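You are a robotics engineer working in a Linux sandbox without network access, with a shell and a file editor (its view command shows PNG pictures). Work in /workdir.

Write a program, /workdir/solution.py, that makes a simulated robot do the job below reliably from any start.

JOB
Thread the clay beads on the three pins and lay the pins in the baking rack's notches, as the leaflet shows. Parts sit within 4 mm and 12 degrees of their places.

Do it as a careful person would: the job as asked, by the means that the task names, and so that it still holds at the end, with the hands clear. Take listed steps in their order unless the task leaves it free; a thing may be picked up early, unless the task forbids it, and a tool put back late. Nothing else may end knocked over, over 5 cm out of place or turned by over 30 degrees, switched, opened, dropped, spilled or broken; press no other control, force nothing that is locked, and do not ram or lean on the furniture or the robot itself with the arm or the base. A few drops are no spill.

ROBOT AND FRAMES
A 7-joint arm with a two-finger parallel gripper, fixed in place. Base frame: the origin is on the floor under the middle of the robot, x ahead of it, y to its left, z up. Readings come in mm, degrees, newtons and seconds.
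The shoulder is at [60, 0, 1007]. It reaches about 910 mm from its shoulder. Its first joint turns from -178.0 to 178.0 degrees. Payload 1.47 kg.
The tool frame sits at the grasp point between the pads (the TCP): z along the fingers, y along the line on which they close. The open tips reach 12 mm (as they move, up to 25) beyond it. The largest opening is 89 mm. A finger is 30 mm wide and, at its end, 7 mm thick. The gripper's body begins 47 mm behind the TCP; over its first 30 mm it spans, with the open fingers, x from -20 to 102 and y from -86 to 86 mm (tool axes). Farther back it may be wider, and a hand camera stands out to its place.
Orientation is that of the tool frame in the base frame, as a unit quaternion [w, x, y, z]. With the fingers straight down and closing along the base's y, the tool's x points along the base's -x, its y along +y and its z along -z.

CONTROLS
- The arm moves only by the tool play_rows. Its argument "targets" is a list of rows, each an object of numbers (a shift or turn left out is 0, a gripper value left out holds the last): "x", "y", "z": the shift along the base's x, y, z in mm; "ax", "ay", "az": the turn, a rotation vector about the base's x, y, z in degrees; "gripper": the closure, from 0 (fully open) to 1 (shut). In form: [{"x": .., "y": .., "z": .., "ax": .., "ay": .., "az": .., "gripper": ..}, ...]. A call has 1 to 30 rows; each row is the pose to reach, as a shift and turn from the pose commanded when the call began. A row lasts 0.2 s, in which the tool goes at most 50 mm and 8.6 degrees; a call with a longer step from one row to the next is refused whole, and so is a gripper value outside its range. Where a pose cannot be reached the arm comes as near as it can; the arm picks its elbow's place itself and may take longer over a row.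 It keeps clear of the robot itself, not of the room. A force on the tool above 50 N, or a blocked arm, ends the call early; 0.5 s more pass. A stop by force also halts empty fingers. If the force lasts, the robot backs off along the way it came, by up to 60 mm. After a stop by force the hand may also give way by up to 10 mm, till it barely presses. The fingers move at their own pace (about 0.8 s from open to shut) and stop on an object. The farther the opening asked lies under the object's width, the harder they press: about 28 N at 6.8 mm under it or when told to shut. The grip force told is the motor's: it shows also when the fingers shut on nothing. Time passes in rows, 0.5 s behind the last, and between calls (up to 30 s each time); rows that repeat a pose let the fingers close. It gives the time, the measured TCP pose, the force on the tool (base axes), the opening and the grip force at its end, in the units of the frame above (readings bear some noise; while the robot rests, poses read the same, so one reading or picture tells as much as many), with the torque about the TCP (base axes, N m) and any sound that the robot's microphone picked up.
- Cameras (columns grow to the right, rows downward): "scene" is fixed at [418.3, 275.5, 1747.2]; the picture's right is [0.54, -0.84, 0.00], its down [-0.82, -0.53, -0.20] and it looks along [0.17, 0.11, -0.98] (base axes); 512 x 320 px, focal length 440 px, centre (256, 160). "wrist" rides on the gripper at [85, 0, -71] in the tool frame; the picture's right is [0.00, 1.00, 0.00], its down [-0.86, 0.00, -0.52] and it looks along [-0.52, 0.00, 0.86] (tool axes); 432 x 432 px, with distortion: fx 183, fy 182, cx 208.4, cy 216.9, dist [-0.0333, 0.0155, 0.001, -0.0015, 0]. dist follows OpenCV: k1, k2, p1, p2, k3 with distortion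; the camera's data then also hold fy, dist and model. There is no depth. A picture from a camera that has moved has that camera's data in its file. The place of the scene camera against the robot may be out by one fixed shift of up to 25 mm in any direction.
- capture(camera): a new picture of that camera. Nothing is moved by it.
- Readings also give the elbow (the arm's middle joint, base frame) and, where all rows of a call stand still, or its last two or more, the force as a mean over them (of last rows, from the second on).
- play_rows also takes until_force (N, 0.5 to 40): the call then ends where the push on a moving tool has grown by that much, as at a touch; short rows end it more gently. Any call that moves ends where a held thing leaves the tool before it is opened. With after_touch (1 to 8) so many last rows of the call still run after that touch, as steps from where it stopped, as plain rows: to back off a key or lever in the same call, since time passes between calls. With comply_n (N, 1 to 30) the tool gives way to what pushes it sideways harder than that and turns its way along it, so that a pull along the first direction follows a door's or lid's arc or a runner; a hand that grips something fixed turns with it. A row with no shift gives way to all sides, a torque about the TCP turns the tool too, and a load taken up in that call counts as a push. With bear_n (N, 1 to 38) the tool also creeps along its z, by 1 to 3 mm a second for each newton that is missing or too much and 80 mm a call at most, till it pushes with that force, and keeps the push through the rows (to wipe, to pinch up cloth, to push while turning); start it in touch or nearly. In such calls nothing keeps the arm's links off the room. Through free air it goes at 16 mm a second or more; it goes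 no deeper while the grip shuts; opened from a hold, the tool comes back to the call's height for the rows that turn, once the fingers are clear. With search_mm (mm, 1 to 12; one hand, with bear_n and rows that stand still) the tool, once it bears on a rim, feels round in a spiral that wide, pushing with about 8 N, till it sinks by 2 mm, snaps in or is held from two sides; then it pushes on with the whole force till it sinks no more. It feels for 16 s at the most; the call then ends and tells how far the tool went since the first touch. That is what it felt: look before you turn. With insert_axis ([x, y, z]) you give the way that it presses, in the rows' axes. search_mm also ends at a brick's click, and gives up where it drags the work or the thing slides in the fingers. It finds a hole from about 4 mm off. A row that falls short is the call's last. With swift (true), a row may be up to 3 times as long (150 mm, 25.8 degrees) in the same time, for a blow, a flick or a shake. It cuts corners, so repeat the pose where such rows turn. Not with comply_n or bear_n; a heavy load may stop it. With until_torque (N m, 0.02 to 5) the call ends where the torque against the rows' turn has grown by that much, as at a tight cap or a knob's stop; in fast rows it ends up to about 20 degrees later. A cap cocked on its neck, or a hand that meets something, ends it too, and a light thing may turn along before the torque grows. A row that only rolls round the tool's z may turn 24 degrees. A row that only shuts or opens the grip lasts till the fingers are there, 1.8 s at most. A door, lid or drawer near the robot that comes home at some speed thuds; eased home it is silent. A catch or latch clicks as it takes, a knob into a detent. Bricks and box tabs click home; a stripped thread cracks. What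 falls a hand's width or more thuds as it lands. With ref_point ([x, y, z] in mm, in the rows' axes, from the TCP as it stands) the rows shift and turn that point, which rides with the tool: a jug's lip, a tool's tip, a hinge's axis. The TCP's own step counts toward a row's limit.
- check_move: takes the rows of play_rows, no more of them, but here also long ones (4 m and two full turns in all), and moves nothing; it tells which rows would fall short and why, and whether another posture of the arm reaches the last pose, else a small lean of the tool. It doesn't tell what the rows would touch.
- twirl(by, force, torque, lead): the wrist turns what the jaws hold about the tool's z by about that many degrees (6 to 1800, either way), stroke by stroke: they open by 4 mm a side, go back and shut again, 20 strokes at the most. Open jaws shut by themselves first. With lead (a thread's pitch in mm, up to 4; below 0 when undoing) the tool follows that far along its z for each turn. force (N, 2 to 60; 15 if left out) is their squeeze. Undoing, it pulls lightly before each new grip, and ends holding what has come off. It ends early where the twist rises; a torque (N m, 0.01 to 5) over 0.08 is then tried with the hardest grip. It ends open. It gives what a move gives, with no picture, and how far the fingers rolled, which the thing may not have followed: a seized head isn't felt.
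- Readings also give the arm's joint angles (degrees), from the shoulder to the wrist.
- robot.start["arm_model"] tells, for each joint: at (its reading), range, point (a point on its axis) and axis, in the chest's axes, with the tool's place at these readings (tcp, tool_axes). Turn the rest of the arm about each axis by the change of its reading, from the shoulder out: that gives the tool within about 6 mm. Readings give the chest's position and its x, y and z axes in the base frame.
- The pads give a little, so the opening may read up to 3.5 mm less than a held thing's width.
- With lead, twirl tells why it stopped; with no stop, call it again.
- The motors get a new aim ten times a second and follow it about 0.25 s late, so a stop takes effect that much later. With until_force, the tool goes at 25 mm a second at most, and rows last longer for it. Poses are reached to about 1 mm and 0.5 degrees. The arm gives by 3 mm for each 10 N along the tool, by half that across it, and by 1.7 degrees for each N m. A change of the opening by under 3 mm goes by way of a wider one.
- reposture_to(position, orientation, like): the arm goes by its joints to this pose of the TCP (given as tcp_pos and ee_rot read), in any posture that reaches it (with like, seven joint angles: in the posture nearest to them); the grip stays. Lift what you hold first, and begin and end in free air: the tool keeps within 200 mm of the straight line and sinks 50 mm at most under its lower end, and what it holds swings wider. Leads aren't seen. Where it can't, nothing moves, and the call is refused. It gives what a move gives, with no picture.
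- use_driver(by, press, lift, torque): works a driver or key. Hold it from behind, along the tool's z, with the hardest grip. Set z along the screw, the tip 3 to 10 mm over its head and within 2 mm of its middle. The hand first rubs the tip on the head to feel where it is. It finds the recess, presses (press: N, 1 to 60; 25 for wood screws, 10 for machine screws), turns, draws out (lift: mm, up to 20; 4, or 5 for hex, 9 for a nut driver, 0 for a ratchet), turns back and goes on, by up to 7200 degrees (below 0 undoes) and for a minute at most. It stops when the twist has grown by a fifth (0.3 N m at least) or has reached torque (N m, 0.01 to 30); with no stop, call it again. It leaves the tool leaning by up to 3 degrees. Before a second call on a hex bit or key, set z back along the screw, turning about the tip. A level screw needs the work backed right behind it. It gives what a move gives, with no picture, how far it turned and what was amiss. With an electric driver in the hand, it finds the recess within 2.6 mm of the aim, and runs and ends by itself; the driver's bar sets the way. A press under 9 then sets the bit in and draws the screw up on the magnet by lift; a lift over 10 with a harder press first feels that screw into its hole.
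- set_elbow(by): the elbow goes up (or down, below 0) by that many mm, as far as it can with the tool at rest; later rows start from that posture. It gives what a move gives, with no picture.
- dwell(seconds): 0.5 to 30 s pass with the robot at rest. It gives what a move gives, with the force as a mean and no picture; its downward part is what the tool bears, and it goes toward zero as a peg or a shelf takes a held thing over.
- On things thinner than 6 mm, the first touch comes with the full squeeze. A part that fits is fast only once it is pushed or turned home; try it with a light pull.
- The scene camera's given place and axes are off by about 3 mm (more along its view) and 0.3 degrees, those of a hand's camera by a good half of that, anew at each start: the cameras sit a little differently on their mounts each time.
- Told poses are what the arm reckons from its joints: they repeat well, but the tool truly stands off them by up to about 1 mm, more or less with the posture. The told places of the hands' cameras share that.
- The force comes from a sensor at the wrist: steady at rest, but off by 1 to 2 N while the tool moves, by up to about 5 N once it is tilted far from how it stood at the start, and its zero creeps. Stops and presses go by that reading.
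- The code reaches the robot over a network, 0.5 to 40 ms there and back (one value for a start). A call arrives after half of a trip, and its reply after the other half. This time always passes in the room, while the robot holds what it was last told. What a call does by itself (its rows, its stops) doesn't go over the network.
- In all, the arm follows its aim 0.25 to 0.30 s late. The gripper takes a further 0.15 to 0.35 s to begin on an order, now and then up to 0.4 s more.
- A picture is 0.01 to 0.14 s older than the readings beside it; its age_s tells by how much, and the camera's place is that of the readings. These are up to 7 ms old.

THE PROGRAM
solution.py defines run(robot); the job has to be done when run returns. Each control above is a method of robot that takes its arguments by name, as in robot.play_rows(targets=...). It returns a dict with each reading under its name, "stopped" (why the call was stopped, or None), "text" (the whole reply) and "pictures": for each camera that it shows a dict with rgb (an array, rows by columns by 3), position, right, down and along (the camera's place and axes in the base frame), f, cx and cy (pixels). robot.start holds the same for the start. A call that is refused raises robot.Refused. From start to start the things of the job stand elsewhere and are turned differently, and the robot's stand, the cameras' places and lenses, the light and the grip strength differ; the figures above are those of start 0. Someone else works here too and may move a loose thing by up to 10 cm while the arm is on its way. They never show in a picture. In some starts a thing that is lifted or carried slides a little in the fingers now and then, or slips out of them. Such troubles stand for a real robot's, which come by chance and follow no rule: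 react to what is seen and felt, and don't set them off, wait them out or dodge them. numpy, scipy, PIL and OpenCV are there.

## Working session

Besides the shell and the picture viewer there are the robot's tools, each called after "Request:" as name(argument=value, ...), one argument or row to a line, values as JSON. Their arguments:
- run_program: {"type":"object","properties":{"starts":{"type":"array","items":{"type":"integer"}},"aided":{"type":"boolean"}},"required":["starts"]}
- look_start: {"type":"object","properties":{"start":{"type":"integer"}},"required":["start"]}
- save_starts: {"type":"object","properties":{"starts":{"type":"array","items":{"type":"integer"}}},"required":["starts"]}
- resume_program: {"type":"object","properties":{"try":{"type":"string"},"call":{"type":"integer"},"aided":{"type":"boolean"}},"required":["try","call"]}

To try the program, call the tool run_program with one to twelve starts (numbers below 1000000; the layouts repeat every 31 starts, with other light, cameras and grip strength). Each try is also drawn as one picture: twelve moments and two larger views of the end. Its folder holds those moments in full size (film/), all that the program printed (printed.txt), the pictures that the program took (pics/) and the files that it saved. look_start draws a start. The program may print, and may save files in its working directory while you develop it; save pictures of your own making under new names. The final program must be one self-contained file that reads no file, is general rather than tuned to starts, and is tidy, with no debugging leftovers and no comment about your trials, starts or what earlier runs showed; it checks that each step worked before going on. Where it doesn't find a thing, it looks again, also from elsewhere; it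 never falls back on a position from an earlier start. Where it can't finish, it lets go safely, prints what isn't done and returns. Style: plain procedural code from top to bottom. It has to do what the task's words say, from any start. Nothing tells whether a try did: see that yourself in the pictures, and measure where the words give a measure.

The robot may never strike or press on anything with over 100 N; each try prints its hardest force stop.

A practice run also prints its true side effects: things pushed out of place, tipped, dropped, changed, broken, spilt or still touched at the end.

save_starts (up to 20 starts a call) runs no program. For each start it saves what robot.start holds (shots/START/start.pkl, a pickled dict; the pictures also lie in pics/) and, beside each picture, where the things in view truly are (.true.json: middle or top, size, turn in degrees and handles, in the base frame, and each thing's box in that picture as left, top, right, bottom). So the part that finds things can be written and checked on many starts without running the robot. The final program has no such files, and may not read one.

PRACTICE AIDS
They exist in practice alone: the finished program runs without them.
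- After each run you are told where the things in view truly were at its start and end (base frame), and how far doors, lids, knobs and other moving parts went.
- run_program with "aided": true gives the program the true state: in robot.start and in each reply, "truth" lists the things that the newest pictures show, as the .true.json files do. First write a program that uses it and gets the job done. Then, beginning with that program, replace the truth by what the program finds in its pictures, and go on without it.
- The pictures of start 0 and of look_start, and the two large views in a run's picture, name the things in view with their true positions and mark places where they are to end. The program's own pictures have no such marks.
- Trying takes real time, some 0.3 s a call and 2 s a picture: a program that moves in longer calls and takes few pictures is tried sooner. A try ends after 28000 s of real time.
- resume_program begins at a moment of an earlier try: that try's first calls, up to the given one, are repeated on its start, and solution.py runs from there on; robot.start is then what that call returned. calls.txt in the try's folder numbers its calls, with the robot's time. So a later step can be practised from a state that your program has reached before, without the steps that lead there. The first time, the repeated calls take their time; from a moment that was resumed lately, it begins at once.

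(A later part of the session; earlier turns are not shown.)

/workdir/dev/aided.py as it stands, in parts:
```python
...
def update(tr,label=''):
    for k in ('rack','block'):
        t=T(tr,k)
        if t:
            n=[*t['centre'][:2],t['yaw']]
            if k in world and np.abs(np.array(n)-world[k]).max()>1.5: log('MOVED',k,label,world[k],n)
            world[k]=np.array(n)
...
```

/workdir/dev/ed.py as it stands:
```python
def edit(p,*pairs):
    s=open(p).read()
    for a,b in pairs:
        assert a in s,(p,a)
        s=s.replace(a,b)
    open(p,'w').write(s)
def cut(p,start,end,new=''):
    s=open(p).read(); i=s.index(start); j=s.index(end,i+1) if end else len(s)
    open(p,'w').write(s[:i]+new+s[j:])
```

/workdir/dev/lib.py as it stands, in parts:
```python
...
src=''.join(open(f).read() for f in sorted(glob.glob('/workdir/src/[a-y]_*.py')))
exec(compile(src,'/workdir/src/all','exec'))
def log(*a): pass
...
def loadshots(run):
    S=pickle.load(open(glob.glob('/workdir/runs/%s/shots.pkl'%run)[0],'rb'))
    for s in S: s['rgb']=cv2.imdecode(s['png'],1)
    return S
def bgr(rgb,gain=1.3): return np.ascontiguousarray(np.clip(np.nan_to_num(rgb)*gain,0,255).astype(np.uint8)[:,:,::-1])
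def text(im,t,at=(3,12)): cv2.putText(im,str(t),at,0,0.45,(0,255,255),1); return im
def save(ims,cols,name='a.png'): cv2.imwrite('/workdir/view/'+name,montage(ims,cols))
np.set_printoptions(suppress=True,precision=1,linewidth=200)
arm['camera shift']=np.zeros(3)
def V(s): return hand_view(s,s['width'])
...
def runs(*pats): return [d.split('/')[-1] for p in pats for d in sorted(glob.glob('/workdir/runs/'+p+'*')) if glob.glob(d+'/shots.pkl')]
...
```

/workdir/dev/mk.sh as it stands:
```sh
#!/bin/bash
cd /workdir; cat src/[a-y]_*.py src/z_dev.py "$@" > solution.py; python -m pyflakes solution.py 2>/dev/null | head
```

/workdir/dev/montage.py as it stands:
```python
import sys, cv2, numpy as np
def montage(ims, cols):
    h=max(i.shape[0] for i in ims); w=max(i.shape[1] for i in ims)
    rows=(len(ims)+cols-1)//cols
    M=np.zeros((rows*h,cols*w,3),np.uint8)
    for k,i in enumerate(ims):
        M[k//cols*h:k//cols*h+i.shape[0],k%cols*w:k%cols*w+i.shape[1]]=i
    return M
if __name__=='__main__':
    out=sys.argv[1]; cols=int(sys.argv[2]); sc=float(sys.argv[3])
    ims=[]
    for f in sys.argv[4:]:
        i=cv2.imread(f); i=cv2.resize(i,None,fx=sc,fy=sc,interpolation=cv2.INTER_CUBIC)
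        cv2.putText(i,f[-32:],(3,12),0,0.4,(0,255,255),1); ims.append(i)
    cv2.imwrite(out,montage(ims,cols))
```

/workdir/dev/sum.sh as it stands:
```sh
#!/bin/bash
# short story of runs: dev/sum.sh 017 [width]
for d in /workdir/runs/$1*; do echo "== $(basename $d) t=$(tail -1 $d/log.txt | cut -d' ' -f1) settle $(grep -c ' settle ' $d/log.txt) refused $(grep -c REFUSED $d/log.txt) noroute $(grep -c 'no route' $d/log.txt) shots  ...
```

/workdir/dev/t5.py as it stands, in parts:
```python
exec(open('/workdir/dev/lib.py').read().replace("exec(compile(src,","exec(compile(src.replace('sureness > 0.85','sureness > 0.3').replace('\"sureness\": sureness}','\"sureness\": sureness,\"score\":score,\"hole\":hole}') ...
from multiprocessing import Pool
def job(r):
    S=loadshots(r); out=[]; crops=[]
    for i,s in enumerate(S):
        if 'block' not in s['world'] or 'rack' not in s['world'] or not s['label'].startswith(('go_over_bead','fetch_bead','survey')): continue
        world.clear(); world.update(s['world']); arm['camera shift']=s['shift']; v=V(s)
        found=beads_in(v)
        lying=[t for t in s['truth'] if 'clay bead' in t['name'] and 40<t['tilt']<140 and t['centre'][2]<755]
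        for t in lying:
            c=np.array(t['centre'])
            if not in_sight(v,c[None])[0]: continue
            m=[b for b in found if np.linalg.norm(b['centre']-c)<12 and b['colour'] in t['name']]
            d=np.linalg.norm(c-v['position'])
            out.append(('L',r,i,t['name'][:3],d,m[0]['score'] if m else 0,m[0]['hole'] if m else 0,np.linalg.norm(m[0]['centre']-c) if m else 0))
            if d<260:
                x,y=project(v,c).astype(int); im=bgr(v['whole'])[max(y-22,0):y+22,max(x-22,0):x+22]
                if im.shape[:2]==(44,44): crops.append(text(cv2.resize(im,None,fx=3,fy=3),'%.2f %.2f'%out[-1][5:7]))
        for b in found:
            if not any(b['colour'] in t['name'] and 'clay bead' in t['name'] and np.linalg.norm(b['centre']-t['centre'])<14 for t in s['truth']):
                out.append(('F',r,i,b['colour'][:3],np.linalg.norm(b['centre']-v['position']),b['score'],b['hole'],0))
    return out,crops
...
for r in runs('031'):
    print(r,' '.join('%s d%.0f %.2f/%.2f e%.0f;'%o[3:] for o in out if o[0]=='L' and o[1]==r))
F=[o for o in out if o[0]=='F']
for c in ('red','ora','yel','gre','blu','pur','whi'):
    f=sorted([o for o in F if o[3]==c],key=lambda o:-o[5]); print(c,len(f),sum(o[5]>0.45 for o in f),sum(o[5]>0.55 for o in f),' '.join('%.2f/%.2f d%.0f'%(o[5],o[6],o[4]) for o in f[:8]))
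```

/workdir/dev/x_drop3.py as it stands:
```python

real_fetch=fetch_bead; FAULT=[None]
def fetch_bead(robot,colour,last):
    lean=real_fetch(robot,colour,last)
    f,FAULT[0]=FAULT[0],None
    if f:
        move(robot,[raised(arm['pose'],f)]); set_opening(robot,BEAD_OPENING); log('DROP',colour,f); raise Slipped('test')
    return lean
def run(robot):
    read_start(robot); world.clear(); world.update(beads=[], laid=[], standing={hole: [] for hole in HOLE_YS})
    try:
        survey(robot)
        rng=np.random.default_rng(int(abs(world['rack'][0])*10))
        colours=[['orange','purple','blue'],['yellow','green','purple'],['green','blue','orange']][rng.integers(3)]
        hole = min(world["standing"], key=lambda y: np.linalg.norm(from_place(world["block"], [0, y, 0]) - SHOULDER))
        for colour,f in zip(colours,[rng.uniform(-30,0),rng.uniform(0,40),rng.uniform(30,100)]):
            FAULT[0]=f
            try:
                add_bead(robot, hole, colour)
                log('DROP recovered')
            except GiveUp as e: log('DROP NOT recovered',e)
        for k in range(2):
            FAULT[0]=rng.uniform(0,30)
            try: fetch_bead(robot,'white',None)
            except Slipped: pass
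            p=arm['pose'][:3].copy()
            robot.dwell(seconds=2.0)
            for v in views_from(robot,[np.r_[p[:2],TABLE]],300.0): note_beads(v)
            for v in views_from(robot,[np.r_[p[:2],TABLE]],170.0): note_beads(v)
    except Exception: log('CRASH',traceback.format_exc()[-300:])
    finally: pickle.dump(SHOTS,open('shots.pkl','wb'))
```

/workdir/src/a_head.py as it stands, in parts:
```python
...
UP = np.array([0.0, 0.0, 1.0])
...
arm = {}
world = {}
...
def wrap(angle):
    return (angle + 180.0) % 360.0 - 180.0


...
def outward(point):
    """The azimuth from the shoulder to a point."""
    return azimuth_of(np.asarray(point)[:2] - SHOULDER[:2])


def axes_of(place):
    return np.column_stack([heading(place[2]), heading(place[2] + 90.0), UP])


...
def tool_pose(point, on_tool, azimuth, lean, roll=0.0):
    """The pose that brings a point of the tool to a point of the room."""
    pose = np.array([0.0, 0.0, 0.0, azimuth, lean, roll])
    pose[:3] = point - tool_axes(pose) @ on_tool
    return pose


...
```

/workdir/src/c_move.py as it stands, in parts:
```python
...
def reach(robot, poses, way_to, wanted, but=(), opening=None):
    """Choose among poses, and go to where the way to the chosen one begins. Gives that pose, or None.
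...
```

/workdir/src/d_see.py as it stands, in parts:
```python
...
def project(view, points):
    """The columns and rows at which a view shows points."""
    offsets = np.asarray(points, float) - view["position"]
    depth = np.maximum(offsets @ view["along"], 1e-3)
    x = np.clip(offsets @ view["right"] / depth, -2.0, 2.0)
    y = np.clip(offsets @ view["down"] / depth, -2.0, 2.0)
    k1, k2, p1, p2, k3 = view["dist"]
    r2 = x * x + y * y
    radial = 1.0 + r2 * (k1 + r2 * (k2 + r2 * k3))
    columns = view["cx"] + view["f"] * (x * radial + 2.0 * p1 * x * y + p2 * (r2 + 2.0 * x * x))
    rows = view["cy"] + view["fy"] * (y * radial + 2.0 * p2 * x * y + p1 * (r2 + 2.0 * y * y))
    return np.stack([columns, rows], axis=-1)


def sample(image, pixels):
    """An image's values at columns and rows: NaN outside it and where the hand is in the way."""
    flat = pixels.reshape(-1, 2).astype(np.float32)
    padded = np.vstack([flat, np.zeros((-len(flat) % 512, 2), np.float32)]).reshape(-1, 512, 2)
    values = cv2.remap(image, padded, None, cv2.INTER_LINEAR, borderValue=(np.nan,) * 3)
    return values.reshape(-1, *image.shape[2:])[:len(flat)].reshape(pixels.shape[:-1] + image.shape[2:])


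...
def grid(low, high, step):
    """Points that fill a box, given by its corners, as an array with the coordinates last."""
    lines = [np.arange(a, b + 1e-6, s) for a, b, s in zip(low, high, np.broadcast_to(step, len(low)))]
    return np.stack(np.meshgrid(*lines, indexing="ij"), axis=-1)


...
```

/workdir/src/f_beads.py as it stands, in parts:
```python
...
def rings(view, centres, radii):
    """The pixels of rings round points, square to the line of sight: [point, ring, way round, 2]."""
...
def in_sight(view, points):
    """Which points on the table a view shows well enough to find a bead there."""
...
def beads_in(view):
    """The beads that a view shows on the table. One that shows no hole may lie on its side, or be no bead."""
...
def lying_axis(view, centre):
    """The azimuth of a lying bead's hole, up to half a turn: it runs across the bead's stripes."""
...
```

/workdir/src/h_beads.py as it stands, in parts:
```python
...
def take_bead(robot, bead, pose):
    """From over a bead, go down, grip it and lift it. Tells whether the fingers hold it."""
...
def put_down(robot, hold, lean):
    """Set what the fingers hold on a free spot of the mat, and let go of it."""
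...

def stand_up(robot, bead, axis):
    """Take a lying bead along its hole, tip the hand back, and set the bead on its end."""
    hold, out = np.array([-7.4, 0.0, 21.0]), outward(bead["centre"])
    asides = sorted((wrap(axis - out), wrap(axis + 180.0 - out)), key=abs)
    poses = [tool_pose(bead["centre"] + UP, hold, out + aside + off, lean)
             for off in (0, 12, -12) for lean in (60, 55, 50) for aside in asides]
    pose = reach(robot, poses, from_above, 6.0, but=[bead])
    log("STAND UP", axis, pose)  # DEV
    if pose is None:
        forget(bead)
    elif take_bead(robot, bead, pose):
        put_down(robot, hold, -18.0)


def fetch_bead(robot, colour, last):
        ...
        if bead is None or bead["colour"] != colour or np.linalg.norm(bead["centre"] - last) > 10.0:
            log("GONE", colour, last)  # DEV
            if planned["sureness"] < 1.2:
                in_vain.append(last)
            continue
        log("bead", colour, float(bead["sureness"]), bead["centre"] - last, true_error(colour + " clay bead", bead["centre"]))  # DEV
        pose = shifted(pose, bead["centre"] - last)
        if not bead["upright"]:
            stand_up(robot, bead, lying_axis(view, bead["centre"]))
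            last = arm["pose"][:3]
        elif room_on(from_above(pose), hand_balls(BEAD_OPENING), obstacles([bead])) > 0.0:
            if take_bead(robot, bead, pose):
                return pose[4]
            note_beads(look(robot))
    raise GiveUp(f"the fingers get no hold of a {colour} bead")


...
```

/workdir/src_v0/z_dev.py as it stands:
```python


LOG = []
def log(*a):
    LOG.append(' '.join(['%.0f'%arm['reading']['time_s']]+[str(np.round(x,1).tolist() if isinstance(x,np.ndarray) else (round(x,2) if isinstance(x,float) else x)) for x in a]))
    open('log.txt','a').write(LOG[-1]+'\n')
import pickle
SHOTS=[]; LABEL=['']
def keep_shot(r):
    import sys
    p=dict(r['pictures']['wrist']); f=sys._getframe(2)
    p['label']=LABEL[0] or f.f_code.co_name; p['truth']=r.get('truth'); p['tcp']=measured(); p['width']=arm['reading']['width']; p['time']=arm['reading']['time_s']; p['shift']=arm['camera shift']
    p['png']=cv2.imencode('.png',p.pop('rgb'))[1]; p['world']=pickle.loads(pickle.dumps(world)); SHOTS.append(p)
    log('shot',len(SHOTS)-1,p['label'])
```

Request:
run_program(
  starts=[0,4,8,12,17,20],
  aided=true,
)

```text
start 0: the program ran to its end; ended at 291 s after 219 calls; force stops 0; side effects: none; picture: runs/032_start0/film.png
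truly, at the start (base frame, mm): steel baking rack middle [431.0, 343.0, 763.0], turned -163.0 degrees; baking pin middle [384.0, 568.0, 818.0], turned -66.0 degrees; red clay bead middle [581.0, 268.0, 750.0], turned -149.0 degrees; white clay bead middle [698.0, 221.0, 750.0], turned 45.0 degrees; red clay bead middle [619.0, 455.0, 750.0], turned -33.0 degrees; baking pin middle [430.0, 588.0, 818.0], turned -66.0 degrees; blue clay bead middle [635.0, 396.0, 750.0], turned 122.0 degrees; yellow clay bead middle [586.0, 191.0, 750.0], turned 166.0 degrees; green clay bead middle [569.0, 449.0, 750.0], turned -55.0 degrees; baking pin middle [476.0, 608.0, 818.0], turned -66.0 degrees; orange clay bead middle [701.0, 168.0, 750.0], turned -60.0 degrees; purple clay bead middle [733.0, 201.0, 750.0], turned 62.0 degrees; white clay bead middle [523.0, 432.0, 750.0], turned 93.0 degrees
truly, at the end (base frame, mm): steel baking rack middle [431.0, 343.0, 763.0], turned -163.0 degrees; baking pin middle [385.0, 568.0, 818.0], turned -66.0 degrees; red clay bead middle [581.0, 268.0, 750.0], turned -149.0 degrees; white clay bead middle [619.0, 339.0, 750.0], turned 47.0 degrees; red clay bead middle [620.0, 461.0, 750.0], turned -39.0 degrees; baking pin middle [430.0, 588.0, 818.0], turned -66.0 degrees; blue clay bead middle [385.0, 568.0, 829.0], turned 93.0 degrees; yellow clay bead middle [586.0, 191.0, 750.0], turned 166.0 degrees; green clay bead middle [569.0, 449.0, 750.0], turned -55.0 degrees; baking pin middle [476.0, 608.0, 818.0], turned -66.0 degrees; orange clay bead middle [795.0, 190.0, 750.0], turned -160.0 degrees; white clay bead middle [427.0, 516.0, 750.0], turned -176.0 degrees; drilled pin block middle [430.0, 588.0, 754.0], turned -66.0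 degrees
The orange bead slipped out of the fingers.
The purple bead slipped out of the fingers.
The blue bead slipped out of the fingers.

start 4: the program ran to its end; ended at 356 s after 269 calls; force stops 0; side effects: none; picture: runs/032_start4/film.png
truly, at the start (base frame, mm): steel baking rack middle [632.0, -218.0, 763.0], turned -21.0 degrees; baking pin middle [566.0, 9.0, 818.0], turned -93.0 degrees; red clay bead middle [593.0, -65.0, 750.0], turned 28.0 degrees; white clay bead middle [414.0, -131.0, 750.0], turned -133.0 degrees; red clay bead middle [679.0, -407.0, 750.0], turned 90.0 degrees; baking pin middle [616.0, 6.0, 818.0], turned -93.0 degrees; blue clay bead middle [477.0, -233.0, 750.0], turned 148.0 degrees; yellow clay bead middle [466.0, -99.0, 750.0], turned 144.0 degrees; green clay bead middle [744.0, -237.0, 750.0], turned 73.0 degrees; baking pin middle [666.0, 4.0, 818.0], turned -93.0 degrees; orange clay bead middle [613.0, -400.0, 750.0], turned 14.0 degrees; purple clay bead middle [558.0, -441.0, 750.0], turned 56.0 degrees; white clay bead middle [461.0, -432.0, 750.0], turned -142.0 degrees; drilled pin block middle [616.0, 6.0, 754.0], turned -93.0 degrees; dark green clay log middle [541.0, 209.0, 760.0], turned -110.0 degrees; medium red clay log middle [625.0, 158.0, 760.0], turned 40.0 degrees
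truly, at the end (base frame, mm): steel baking rack middle [632.0, -218.0, 763.0], turned -21.0 degrees; baking pin middle [566.0, 9.0, 818.0], turned -93.0 degrees; red clay bead middle [593.0, -65.0, 750.0], turned 28.0 degrees; white clay bead middle [317.0, -158.0, 750.0], turned -57.0 degrees; red clay bead middle [679.0, -407.0, 750.0], turned 90.0 degrees; baking pin middle [616.0, 6.0, 818.0], turned -93.0 degrees; blue clay bead middle [517.0, -57.0, 750.0], turned -25.0 degrees; yellow clay bead middle [466.0, -99.0, 750.0], turned 144.0 degrees; green clay bead middle [744.0, -237.0, 750.0], turned 73.0 degrees; baking pin middle [666.0, 4.0, 818.0], turned -93.0 degrees; orange clay bead middle [532.0, -411.0, 750.0], turned -8.0 degrees; purple clay bead middle [620.0, -303.0, 755.0], turned 64.0 degrees; white clay bead middle [346.0, -524.0, 750.0], turned 126.0 degrees; drilled pin block middle [616.0, 6.0, 754.0], turned -93.0 degrees; dark green clay log middle [541.0, 209.0, 760.0], turned -110.0 degrees; medium red clay log middle [625.0, 158.0, 760.0], turned 40.0 degrees
The orange bead slipped out of the fingers.
The purple bead slipped out of the fingers.
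The blue bead slipped out of the fingers.

start 8: the program ran to its end; ended at 336 s after 247 calls; force stops 0; side effects: none; picture: runs/032_start8/film.png
truly, at the start (base frame, mm): steel baking rack middle [685.0, -131.0, 763.0], turned -77.0 degrees; baking pin middle [615.0, 2.0, 818.0], turned -64.0 degrees; red clay bead middle [629.0, -279.0, 750.0], turned -46.0 degrees; white clay bead middle [611.0, -340.0, 750.0], turned 152.0 degrees; red clay bead middle [805.0, -341.0, 750.0], turned 101.0 degrees; baking pin middle [660.0, 24.0, 818.0], turned -64.0 degrees; blue clay bead middle [698.0, -438.0, 750.0], turned 19.0 degrees; yellow clay bead middle [679.0, -290.0, 750.0], turned -84.0 degrees; green clay bead middle [600.0, -226.0, 750.0], turned -174.0 degrees; baking pin middle [705.0, 45.0, 818.0], turned -64.0 degrees; orange clay bead middle [730.0, -230.0, 750.0], turned 22.0 degrees; purple clay bead middle [493.0, -261.0, 750.0], turned -67.0 degrees; white clay bead middle [490.0, -178.0, 750.0], turned 132.0 degrees; dark green clay log middle [591.0, 259.0, 760.0], turned -110.0 degrees; drilled pin block middle [660.0, 24.0, 754.0], turned -64.0 degrees; medium red clay log middle [675.0, 208.0, 760.0], turned 40.0 degrees
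truly, at the end (base frame, mm): steel baking rack middle [616.0, -108.0, 763.0], turned -76.0 degrees; baking pin middle [615.0, 2.0, 818.0], turned -64.0 degrees; red clay bead middle [629.0, -279.0, 750.0], turned -46.0 degrees; white clay bead middle [594.0, -408.0, 750.0], turned 165.0 degrees; red clay bead middle [805.0, -341.0, 750.0], turned 101.0 degrees; baking pin middle [660.0, 24.0, 818.0], turned -64.0 degrees; blue clay bead middle [616.0, 2.0, 829.0], turned 134.0 degrees; yellow clay bead middle [679.0, -290.0, 750.0], turned -84.0 degrees; green clay bead middle [600.0, -226.0, 750.0], turned -174.0 degrees; baking pin middle [705.0, 45.0, 818.0], turned -64.0 degrees; orange clay bead middle [714.0, -198.0, 750.0], turned 25.0 degrees; purple clay bead middle [616.0, 2.0, 809.0], turned 141.0 degrees; white clay bead middle [433.0, -288.0, 750.0], turned -170.0 degrees; drilled pin block middle [660.0, 24.0, 754.0], turned -64.0 degrees
The orange bead slipped out of the fingers.
The purple bead slipped out of the fingers.
The blue bead slipped out of the fingers.

start 12: the program ran to its end; ended at 302 s after 239 calls; force stops 0; side effects: bead on the floor; picture: runs/032_start12/film.png
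truly, at the start (base frame, mm): steel baking rack middle [494.0, -123.0, 763.0], turned 165.0 degrees; baking pin middle [667.0, -104.0, 818.0], turned -89.0 degrees; red clay bead middle [611.0, -201.0, 750.0], turned -106.0 degrees; white clay bead middle [631.0, -271.0, 750.0], turned 180.0 degrees; red clay bead middle [735.0, -362.0, 750.0], turned -89.0 degrees; baking pin middle [717.0, -103.0, 818.0], turned -89.0 degrees; blue clay bead middle [527.0, -414.0, 750.0], turned 102.0 degrees; yellow clay bead middle [774.0, -213.0, 750.0], turned 175.0 degrees; green clay bead middle [618.0, -405.0, 750.0], turned -123.0 degrees; baking pin middle [767.0, -102.0, 818.0], turned -89.0 degrees; orange clay bead middle [475.0, -470.0, 750.0], turned 0.0 degrees; purple clay bead middle [438.0, -298.0, 750.0], turned 113.0 degrees; white clay bead middle [538.0, -536.0, 750.0], turned 174.0 degrees; dark green clay log middle [591.0, 159.0, 760.0], turned -110.0 degrees; small red clay log middle [563.0, 258.0, 760.0], turned -35.0 degrees; medium red clay log middle [675.0, 108.0, 760.0], turned 40.0 degrees
truly, at the end (base frame, mm): steel baking rack middle [494.0, -123.0, 763.0], turned 165.0 degrees; baking pin middle [667.0, -104.0, 818.0], turned -89.0 degrees; red clay bead middle [611.0, -201.0, 750.0], turned -106.0 degrees; white clay bead middle [631.0, -271.0, 750.0], turned 180.0 degrees; red clay bead middle [735.0, -362.0, 750.0], turned -89.0 degrees; baking pin middle [717.0, -103.0, 818.0], turned -89.0 degrees; blue clay bead middle [527.0, -414.0, 750.0], turned 102.0 degrees; yellow clay bead middle [668.0, -104.0, 809.0], turned 132.0 degrees; green clay bead middle [620.0, -342.0, 750.0], turned -12.0 degrees; baking pin middle [767.0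, -102.0, 818.0], turned -89.0 degrees; orange clay bead middle [475.0, -470.0, 750.0], turned 0.0 degrees; white clay bead middle [408.0, -447.0, 750.0], turned 21.0 degrees
The yellow bead slipped out of the fingers.
The green bead slipped out of the fingers.
The purple bead slipped out of the fingers.

start 17: the program ran to its end; ended at 306 s after 232 calls; force stops 0; side effects: none; picture: runs/032_start17/film.png
truly, at the start (base frame, mm): steel baking rack middle [623.0, -230.0, 763.0], turned -97.0 degrees; baking pin middle [626.0, -15.0, 818.0], turned -71.0 degrees; red clay bead middle [410.0, -349.0, 750.0], turned 58.0 degrees; white clay bead middle [563.0, -407.0, 750.0], turned 52.0 degrees; red clay bead middle [446.0, -145.0, 750.0], turned -158.0 degrees; baking pin middle [673.0, 2.0, 818.0], turned -71.0 degrees; blue clay bead middle [628.0, -122.0, 750.0], turned -165.0 degrees; yellow clay bead middle [500.0, -170.0, 750.0], turned -144.0 degrees; green clay bead middle [670.0, -370.0, 750.0], turned -124.0 degrees; baking pin middle [721.0, 18.0, 818.0], turned -71.0 degrees; orange clay bead middle [528.0, -109.0, 750.0], turned 17.0 degrees; purple clay bead middle [611.0, -356.0, 750.0], turned -7.0 degrees; white clay bead middle [641.0, -433.0, 750.0], turned 35.0 degrees; drilled pin block middle [673.0, 2.0, 754.0], turned -71.0 degrees; medium red clay log middle [625.0, 158.0, 760.0], turned 40.0 degrees; dark green clay log middle [541.0, 209.0, 760.0], turned -110.0 degrees
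truly, at the end (base frame, mm): steel baking rack middle [623.0, -230.0, 763.0], turned -97.0 degrees; red clay bead middle [410.0, -349.0, 750.0], turned 58.0 degrees; white clay bead middle [557.0, -407.0, 750.0], turned 47.0 degrees; red clay bead middle [446.0, -145.0, 750.0], turned -158.0 degrees; baking pin middle [673.0, 2.0, 818.0], turned -71.0 degrees; blue clay bead middle [628.0, -122.0, 750.0], turned -165.0 degrees; baking pin middle [721.0, 18.0, 818.0], turned -71.0 degrees; orange clay bead middle [527.0, -109.0, 750.0], turned 17.0 degrees; purple clay bead middle [627.0, -15.0, 849.0], turned 163.0 degrees; white clay bead middle [641.0, -433.0, 750.0], turned 35.0 degrees; bead leaflet middle [873.0, -208.0, 873.0], turned -90.0 degrees; drilled pin block middle [673.0, 2.0, 754.0], turned -71.0 degrees
The yellow bead slipped out of the fingers.
The green bead slipped out of the fingers.
The purple bead slipped out of the fingers.

start 20: the program ran to its end; ended at 269 s after 194 calls; force stops 0; side effects: none; picture: runs/032_start20/film.png
truly, at the start (base frame, mm): steel baking rack middle [662.0, 6.0, 763.0], turned -70.0 degrees; baking pin middle [554.0, 147.0, 818.0], turned -81.0 degrees; red clay bead middle [691.0, 266.0, 750.0], turned 102.0 degrees; white clay bead middle [721.0, -158.0, 750.0], turned -85.0 degrees; red clay bead middle [599.0, -231.0, 750.0], turned -60.0 degrees; baking pin middle [604.0, 155.0, 818.0], turned -81.0 degrees; blue clay bead middle [671.0, -199.0, 750.0], turned -71.0 degrees; yellow clay bead middle [425.0, -34.0, 750.0], turned 148.0 degrees; green clay bead middle [557.0, -114.0, 750.0], turned 57.0 degrees; baking pin middle [653.0, 163.0, 818.0], turned -81.0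 degrees; orange clay bead middle [665.0, -277.0, 750.0], turned -101.0 degrees; purple clay bead middle [561.0, -168.0, 750.0], turned -173.0 degrees; white clay bead middle [464.0, 143.0, 750.0], turned -36.0 degrees; drilled pin block middle [604.0, 155.0, 754.0], turned -81.0 degrees
truly, at the end (base frame, mm): steel baking rack middle [662.0, 6.0, 763.0], turned -70.0 degrees; red clay bead middle [691.0, 266.0, 750.0], turned 102.0 degrees; white clay bead middle [768.0, -44.0, 750.0], turned -146.0 degrees; red clay bead middle [599.0, -231.0, 750.0], turned -60.0 degrees; baking pin middle [604.0, 155.0, 818.0], turned -81.0 degrees; blue clay bead middle [555.0, 148.0, 849.0], turned -40.0 degrees; yellow clay bead middle [425.0, -34.0, 750.0], turned 148.0 degrees; green clay bead middle [557.0, -114.0, 750.0], turned 57.0 degrees; baking pin middle [653.0, 163.0, 818.0], turned -81.0 degrees; white clay bead middle [459.0, 20.0, 750.0], turned 1.0 degrees; drilled pin block middle [604.0, 155.0, 754.0], turned -81.0 degrees; dark green clay log middle [541.0, 408.0, 760.0], turned -110.0 degrees; medium red clay log middle [625.0, 357.0, 760.0], turned 40.0 degrees; curved blue clay log middle [626.0, 436.0, 760.0], turned -165.0 degrees; small red clay log middle [513.0, 508.0, 760.0], turned -35.0 degrees; large blue clay log middle [708.0, 408.0, 760.0], turned -55.0 degrees
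The orange bead slipped out of the fingers.
The purple bead slipped out of the fingers.
The blue bead slipped out of the fingers.
```

```bash
cd /workdir && dev/sum.sh 032 150 30
```

```text
== 032_start0 t=291 settle 5 refused 1 noroute 1 shots 41 slides 0
52 DROP orange -9.52
52 SLIPPED bead time_s: 51.7 | tcp_pos: [695.1, 166.7, 811.2] | ee_rot: [-0.052, 0.917, 0.119, 0.378] | contact_force: [0.9, 0.7, 0.1] | mean force: [
56 SEARCH orange
56 NO REACH
61 SEARCH orange
65 SEARCH orange
70 SEARCH orange
75 SEARCH orange
78 SEARCH orange
82 SEARCH orange
84 SEARCH orange
90 SEARCH orange
96 SEARCH orange
101 SEARCH orange
105 SEARCH orange
110 SEARCH orange
113 SEARCH orange
117 SEARCH orange
120 SEARCH orange
123 SEARCH orange
123 DROP NOT recovered no orange bead is to be seen where the hand can get at it
138 DROP purple 2.06
138 SLIPPED bead time_s: 137.5 | tcp_pos: [727.3, 206.4, 822.3] | ee_rot: [0.079, 0.905, -0.187, 0.374] | contact_force: [0.4, 1.5, -0.5] | mean force
142 SEARCH purple
172 DROP recovered
186 DROP blue 91.70
186 SLIPPED bead time_s: 186.2 | tcp_pos: [628.9, 392.3, 911.0] | ee_rot: [-0.118, 0.881, 0.276, 0.365] | contact_force: [0.8, 0.6, 0.7] | mean force:
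190 SEARCH blue
199 STAND UP 58.45 [573.3, 481.5, 767.9, 70.5, 60.0, 0.0]
209 PUT DOWN
== 032_start12 t=302 settle 1 refused 0 noroute 7 shots 59 slides 0
47 DROP yellow -4.30
47 SLIPPED bead time_s: 47.2 | tcp_pos: [768.0, -210.0, 815.7] | ee_rot: [0.056, 0.915, -0.13, 0.377] | contact_force: [0.0, -0.2, 0.0] | mean force: 
51 SEARCH yellow
80 DROP recovered
94 DROP green 4.00
94 SLIPPED bead time_s: 94.2 | tcp_pos: [612.5, -400.0, 823.4] | ee_rot: [0.117, 0.879, -0.284, 0.364] | contact_force: [0.2, 0.2, -0.1] | mean force:
98 SEARCH green
102 NO REACH
102 STAND UP 72.40 None
106 SEARCH green
110 NO REACH
110 STAND UP 72.57 None
114 SEARCH green
118 NO REACH
118 STAND UP 72.02 None
122 SEARCH green
126 NO REACH
126 STAND UP 71.92 None
129 SEARCH green
133 NO REACH
133 STAND UP 72.28 None
137 SEARCH green
141 NO REACH
141 STAND UP 73.04 None
144 SEARCH green
148 NO REACH
148 STAND UP 72.07 None
152 SEARCH green
156 NO REACH
156 STAND UP 72.17 None
== 032_start17 t=306 settle 2 refused 11 noroute 2 shots 32 slides 0
47 DROP yellow -8.14
47 SLIPPED bead time_s: 46.8 | tcp_pos: [494.3, -166.8, 811.8] | ee_rot: [0.07, 0.908, -0.168, 0.376] | contact_force: [0.4, -0.2, 0.2] | mean force: 
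51 SEARCH yellow
58 STAND UP 77.27 [528.3, -93.9, 769.1, 77.3, 55.0, 0.0]
67 PUT DOWN
78 SEARCH yellow
112 DROP recovered
126 DROP green 1.53
126 SLIPPED bead time_s: 125.8 | tcp_pos: [664.3, -365.9, 822.4] | ee_rot: [0.103, 0.89, -0.25, 0.368] | contact_force: [0.2, 0.0, -0.2] | mean force:
130 SEARCH green
136 STAND UP 67.79 [579.2, -379.6, 770.2, -124.2, 50.0, 0.0]
147 PUT DOWN
158 SEARCH green
190 DROP recovered
204 DROP purple 68.59
204 SLIPPED bead time_s: 204.5 | tcp_pos: [606.4, -351.5, 888.9] | ee_rot: [0.106, 0.887, -0.261, 0.366] | contact_force: [0.4, 0.0, -0.2] | mean forc
208 SEARCH purple
215 STAND UP 178.80 [621.7, -325.9, 770.2, -1.2, 50.0, 0.0]
225 PUT DOWN
236 SEARCH purple
264 DROP recovered
278 DROP white 22.45
298 DROP white 2.90
== 032_start20 t=269 settle 1 refused 3 noroute 0 shots 30 slides 0
45 DROP orange -4.36
45 SLIPPED bead time_s: 45.4 | tcp_pos: [660.0, -272.5, 815.9] | ee_rot: [0.078, 0.903, -0.196, 0.373] | contact_force: [-0.5, 0.8, -0.2] | mean force
51 SEARCH orange
81 DROP recovered
99 DROP purple 36.87
99 SLIPPED bead time_s: 98.8 | tcp_pos: [554.5, -165.9, 857.6] | ee_rot: [0.027, 0.922, -0.069, 0.38] | contact_force: [0.0, 0.6, -0.3] | mean force: 
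103 SEARCH purple
113 STAND UP 56.99 [525.3, -226.1, 769.1, -123.0, 55.0, 0.0]
122 PUT DOWN
133 SEARCH purple
167 DROP recovered
183 DROP blue 91.11
183 SLIPPED bead time_s: 182.8 | tcp_pos: [664.3, -195.1, 911.7] | ee_rot: [0.059, 0.913, -0.142, 0.379] | contact_force: [-0.2, 0.4, -0.4] | mean for
186 SEARCH blue
209 EARLY STOP -10.62 37.00
209 NOT THREADED 47.62
224 DROP recovered
238 DROP white 13.42
260 DROP white 24.89
== 032_start4 t=356 settle 2 refused 0 noroute 19 shots 65 slides 0
46 DROP orange -13.74
46 SLIPPED bead time_s: 46.3 | tcp_pos: [606.1, -399.1, 806.6] | ee_rot: [0.12, 0.878, -0.286, 0.364] | contact_force: [0.2, -0.2, -0.2] | mean force:
50 SEARCH orange
55 NO REACH
55 STAND UP -153.18 None
60 SEARCH orange
65 NO REACH
65 STAND UP -157.42 None
70 SEARCH orange
75 NO REACH
75 STAND UP -151.02 None
80 SEARCH orange
84 NO REACH
84 STAND UP -151.69 None
89 SEARCH orange
94 NO REACH
94 STAND UP -155.53 None
98 SEARCH orange
104 NO REACH
104 STAND UP -154.40 None
108 SEARCH orange
113 NO REACH
113 STAND UP -153.48 None
118 SEARCH orange
122 NO REACH
122 STAND UP -151.97 None
127 SEARCH orange
132 NO REACH
132 STAND UP -151.76 None
136 SEARCH orange
== 032_start8 t=336 settle 0 refused 0 noroute 0 shots 48 slides 0
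48 DROP orange -3.83
48 SLIPPED bead time_s: 48.4 | tcp_pos: [723.1, -231.1, 816.1] | ee_rot: [-0.005, 0.924, 0.008, 0.383] | contact_force: [-0.1, -0.3, 0.6] | mean force
54 SEARCH orange
59 MOVED rack [-4.5, 8.0, 1.5] 0.04 err [69.8, -23.9, -1.2]
63 FOUND rack [617.7, -109.0, -76.4] err [1.7, -1.0, -0.3]
68 NO REACH
68 STAND UP 115.77 None
73 SEARCH orange
78 NO REACH
78 STAND UP 115.80 None
83 SEARCH orange
89 NO REACH
89 STAND UP 117.02 None
93 SEARCH orange
98 NO REACH
98 STAND UP 117.00 None
102 SEARCH orange
107 NO REACH
107 STAND UP 115.05 None
112 SEARCH orange
117 NO REACH
117 STAND UP 116.23 None
121 SEARCH orange
126 NO REACH
126 STAND UP 116.71 None
131 SEARCH orange
135 NO REACH
135 STAND UP 117.34 None
140 SEARCH orange
145 NO REACH
```

```bash
cd /workdir && cat > dev/t6.py <<'E'
exec(open('/workdir/dev/lib.py').read().replace("exec(compile(src,","exec(compile(src.replace('sureness > 0.85','sureness > 0.3').replace('\"sureness\": sureness}','\"sureness\": sureness,\"score\":score,\"hole\":hole}'),"))
from multiprocessing import Pool
def stripes(view, centre, colour):
    turns=np.arange(0.0,180.0,6.0)
    spots=grid((-9,-4,0),(9,4,0),(0.5,2,1))[:,:,0]
    spots[...,2]=np.sqrt(np.maximum(105.0-(spots[...,:2]**2).sum(-1),0))
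    skin=np.array([centre+spots@axes_of([0,0,t]).T for t in turns])
    light=sample(np.log(view['rgb'].min(-1)),project(view,skin))*(-1 if colour=='white' else 1)
    ridge=np.nan_to_num(light[:,4:-4]-np.maximum(light[:,:-8],light[:,8:])).mean(2)   # x -7..7
    pair=np.minimum(ridge[:,:-17],ridge[:,17:]).max(1)
    return turns[pair.argmax()],pair.max()
def job(r):
    S=loadshots(r); out=[]; crops=[]
    for i,s in enumerate(S):
        if 'block' not in s['world'] or 'rack' not in s['world'] or not s['label'].startswith(('go_over_bead','fetch_bead','survey','<','')) or s['label'].startswith(('sight','lay','slide')): continue
        world.clear(); world.update(s['world']); arm['camera shift']=s['shift']; v=V(s)
        found=beads_in(v)
        lying=[t for t in s['truth'] if 'clay bead' in t['name'] and 40<t['tilt']<140 and t['centre'][2]<752]
        for t in lying:
            c=np.array(t['centre'])
            if not in_sight(v,c[None])[0] or not np.isfinite(sample(v['rgb'],rings(v,c[None],(13.0,)))).all(): continue
            m=[b for b in found if np.linalg.norm(b['centre']-c)<12 and b['colour'] in t['name']]
            d=np.linalg.norm(c-v['position'])
            out.append(('L',r,i,t['name'][:3],d,m[0]['score'] if m else 0,m[0]['hole'] if m else 0,np.linalg.norm(m[0]['centre']-c) if m else 0))
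            if 'white' in t['name']:
                x,y=project(v,c).astype(int); im=bgr(v['whole'],1.0)[max(y-22,0):y+22,max(x-22,0):x+22]
                if im.shape[:2]==(44,44): crops.append(text(cv2.resize(im,None,fx=3,fy=3),'%.2f %.2f'%out[-1][5:7]))
        for b in found:
            if not any(b['colour'] in t['name'] and 'clay bead' in t['name'] and np.linalg.norm(b['centre']-t['centre'])<14 for t in s['truth']):
                out.append(('F',r,i,b['colour'][:3],np.linalg.norm(b['centre']-v['position']),b['score'],b['hole'],0))
    return out,crops
with Pool(8) as p: R=p.map(job,runs('032'))
out=sum((a for a,b in R),[]); save(sum((b for a,b in R),[])[:24],8)
for r in runs('032'):
    print(r,' '.join('%s d%.0f %.2f/%.2f e%.0f;'%o[3:] for o in out if o[0]=='L' and o[1]==r and o[3]=='whi'))
L=[o for o in out if o[0]=='L' and o[3]!='whi']; print('coloured lying',len(L),'missed',sum(o[5]==0 for o in L),'err',np.percentile([o[7] for o in L if o[5]>0],[50,90,100]))
F=[o for o in out if o[0]=='F']
for c in ('red','ora','yel','gre','blu','pur','whi'):
    f=sorted([o for o in F if o[3]==c],key=lambda o:-o[5]); print(c,len(f),sum(o[5]>0.45 for o in f),sum(o[5]>0.55 for o in f),' '.join('%.2f/%.2f d%.0f'%(o[5],o[6],o[4]) for o in f[:8]))
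E
timeout 550 python3 dev/t6.py
```

```text
032_start0 whi d317 1.00/-0.15 e4; whi d206 1.00/0.20 e7;
032_start12 whi d295 0.98/-0.07 e3;
032_start17 
032_start20 whi d313 1.00/-0.09 e4; whi d201 0.98/-0.10 e5; whi d312 1.00/-0.10 e1; whi d199 1.00/-0.10 e2;
032_start4 whi d323 1.00/-0.22 e4; whi d215 0.66/-0.07 e6; whi d304 0.91/-0.10 e1;
032_start8 whi d298 0.99/-0.07 e1; whi d175 0.99/-0.07 e3;
coloured lying 101 missed 0 err [1.8 2.7 4. ]
red 0 0 0 
ora 0 0 0 
yel 0 0 0 
gre 0 0 0 
blu 0 0 0 
pur 0 0 0 
whi 295 208 112 0.99/-0.27 d413 0.96/-0.13 d337 0.96/-0.25 d336 0.95/-0.32 d338 0.93/-0.33 d414 0.91/-0.18 d323 0.84/0.13 d407 0.83/-0.22 d320
```

View /workdir/view/a.png

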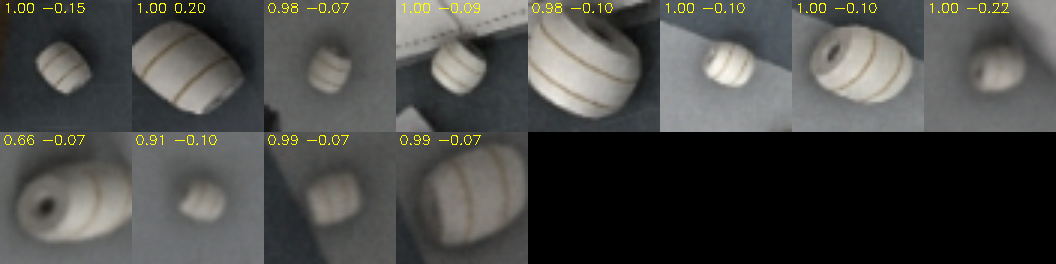

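```bash
cd /workdir && python3 - <<'E'
import sys; sys.path.insert(0,'dev')
from ed import *
cut('src/h_beads.py','def stand_up(','def fetch_bead(','''def stand_up(robot, bead, axis):
    """Take a lying bead along its hole, tip the hand, and set the bead on its end. Tells whether the hand got there."""
    hold, out = np.array([-7.4, 0.0, 21.0]), outward(bead["centre"])
    asides = sorted((wrap(axis - out), wrap(axis + 180.0 - out)), key=abs)
    poses = [tool_pose(bead["centre"] + UP, hold, out + aside + off, lean)
             for off in (0, 12, -12) for aside in asides for lean in (60, -14, 50)]
    pose = reach(robot, poses, from_above, 6.0, but=[bead])
    log("STAND UP", axis, pose)  # DEV
    if pose is not None and take_bead(robot, bead, pose):
        put_down(robot, hold, -18.0 if pose[4] > 0.0 else 62.0)
    return pose is not None


''')
edit('src/h_beads.py',('''            stand_up(robot, bead, lying_axis(view, bead["centre"]))
            last = arm["pose"][:3]
''','''            if not stand_up(robot, bead, lying_axis(view, bead["centre"])):
                in_vain.append(bead["centre"])
            last = arm["pose"][:3]
'''))
edit('dev/x_drop3.py',('for k in range(2):','for k in range(0):'),("['orange','purple','blue'],['yellow','green','purple'],['green','blue','orange']","['orange','purple','blue'],['yellow','green','purple'],['green','blue','orange']"))
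E
dev/mk.sh dev/x_drop3.py; grep -h -E "DROP|STAND|PUT" runs/032_start{4,8,12}/log.txt | grep -v None | cut -c1-120
```

```text
46 DROP orange -13.74
160 DROP NOT recovered the fingers get no hold of a orange bead
205 DROP purple 22.77
266 DROP NOT recovered no purple bead is to be seen where the hand can get at it
279 DROP blue 84.06
295 STAND UP 79.67 [548.0, -83.3, 770.2, 79.7, 50.0, 0.0]
300 DROP NOT recovered there is no room to put down what the fingers hold
322 DROP white 26.72
345 DROP white 4.00
48 DROP orange -3.83
164 DROP NOT recovered the fingers get no hold of a orange bead
176 DROP purple 36.57
211 DROP recovered
226 DROP blue 92.47
239 STAND UP 69.69 [724.6, -354.6, 770.2, -98.3, 50.0, 0.0]
249 PUT DOWN
291 DROP recovered
306 DROP white 16.87
327 DROP white 26.86
47 DROP yellow -4.30
80 DROP recovered
94 DROP green 4.00
186 DROP NOT recovered the fingers get no hold of a green bead
198 DROP purple 51.91
256 DROP NOT recovered no purple bead is to be seen where the hand can get at it
269 DROP white 17.43
294 DROP white 19.29
```

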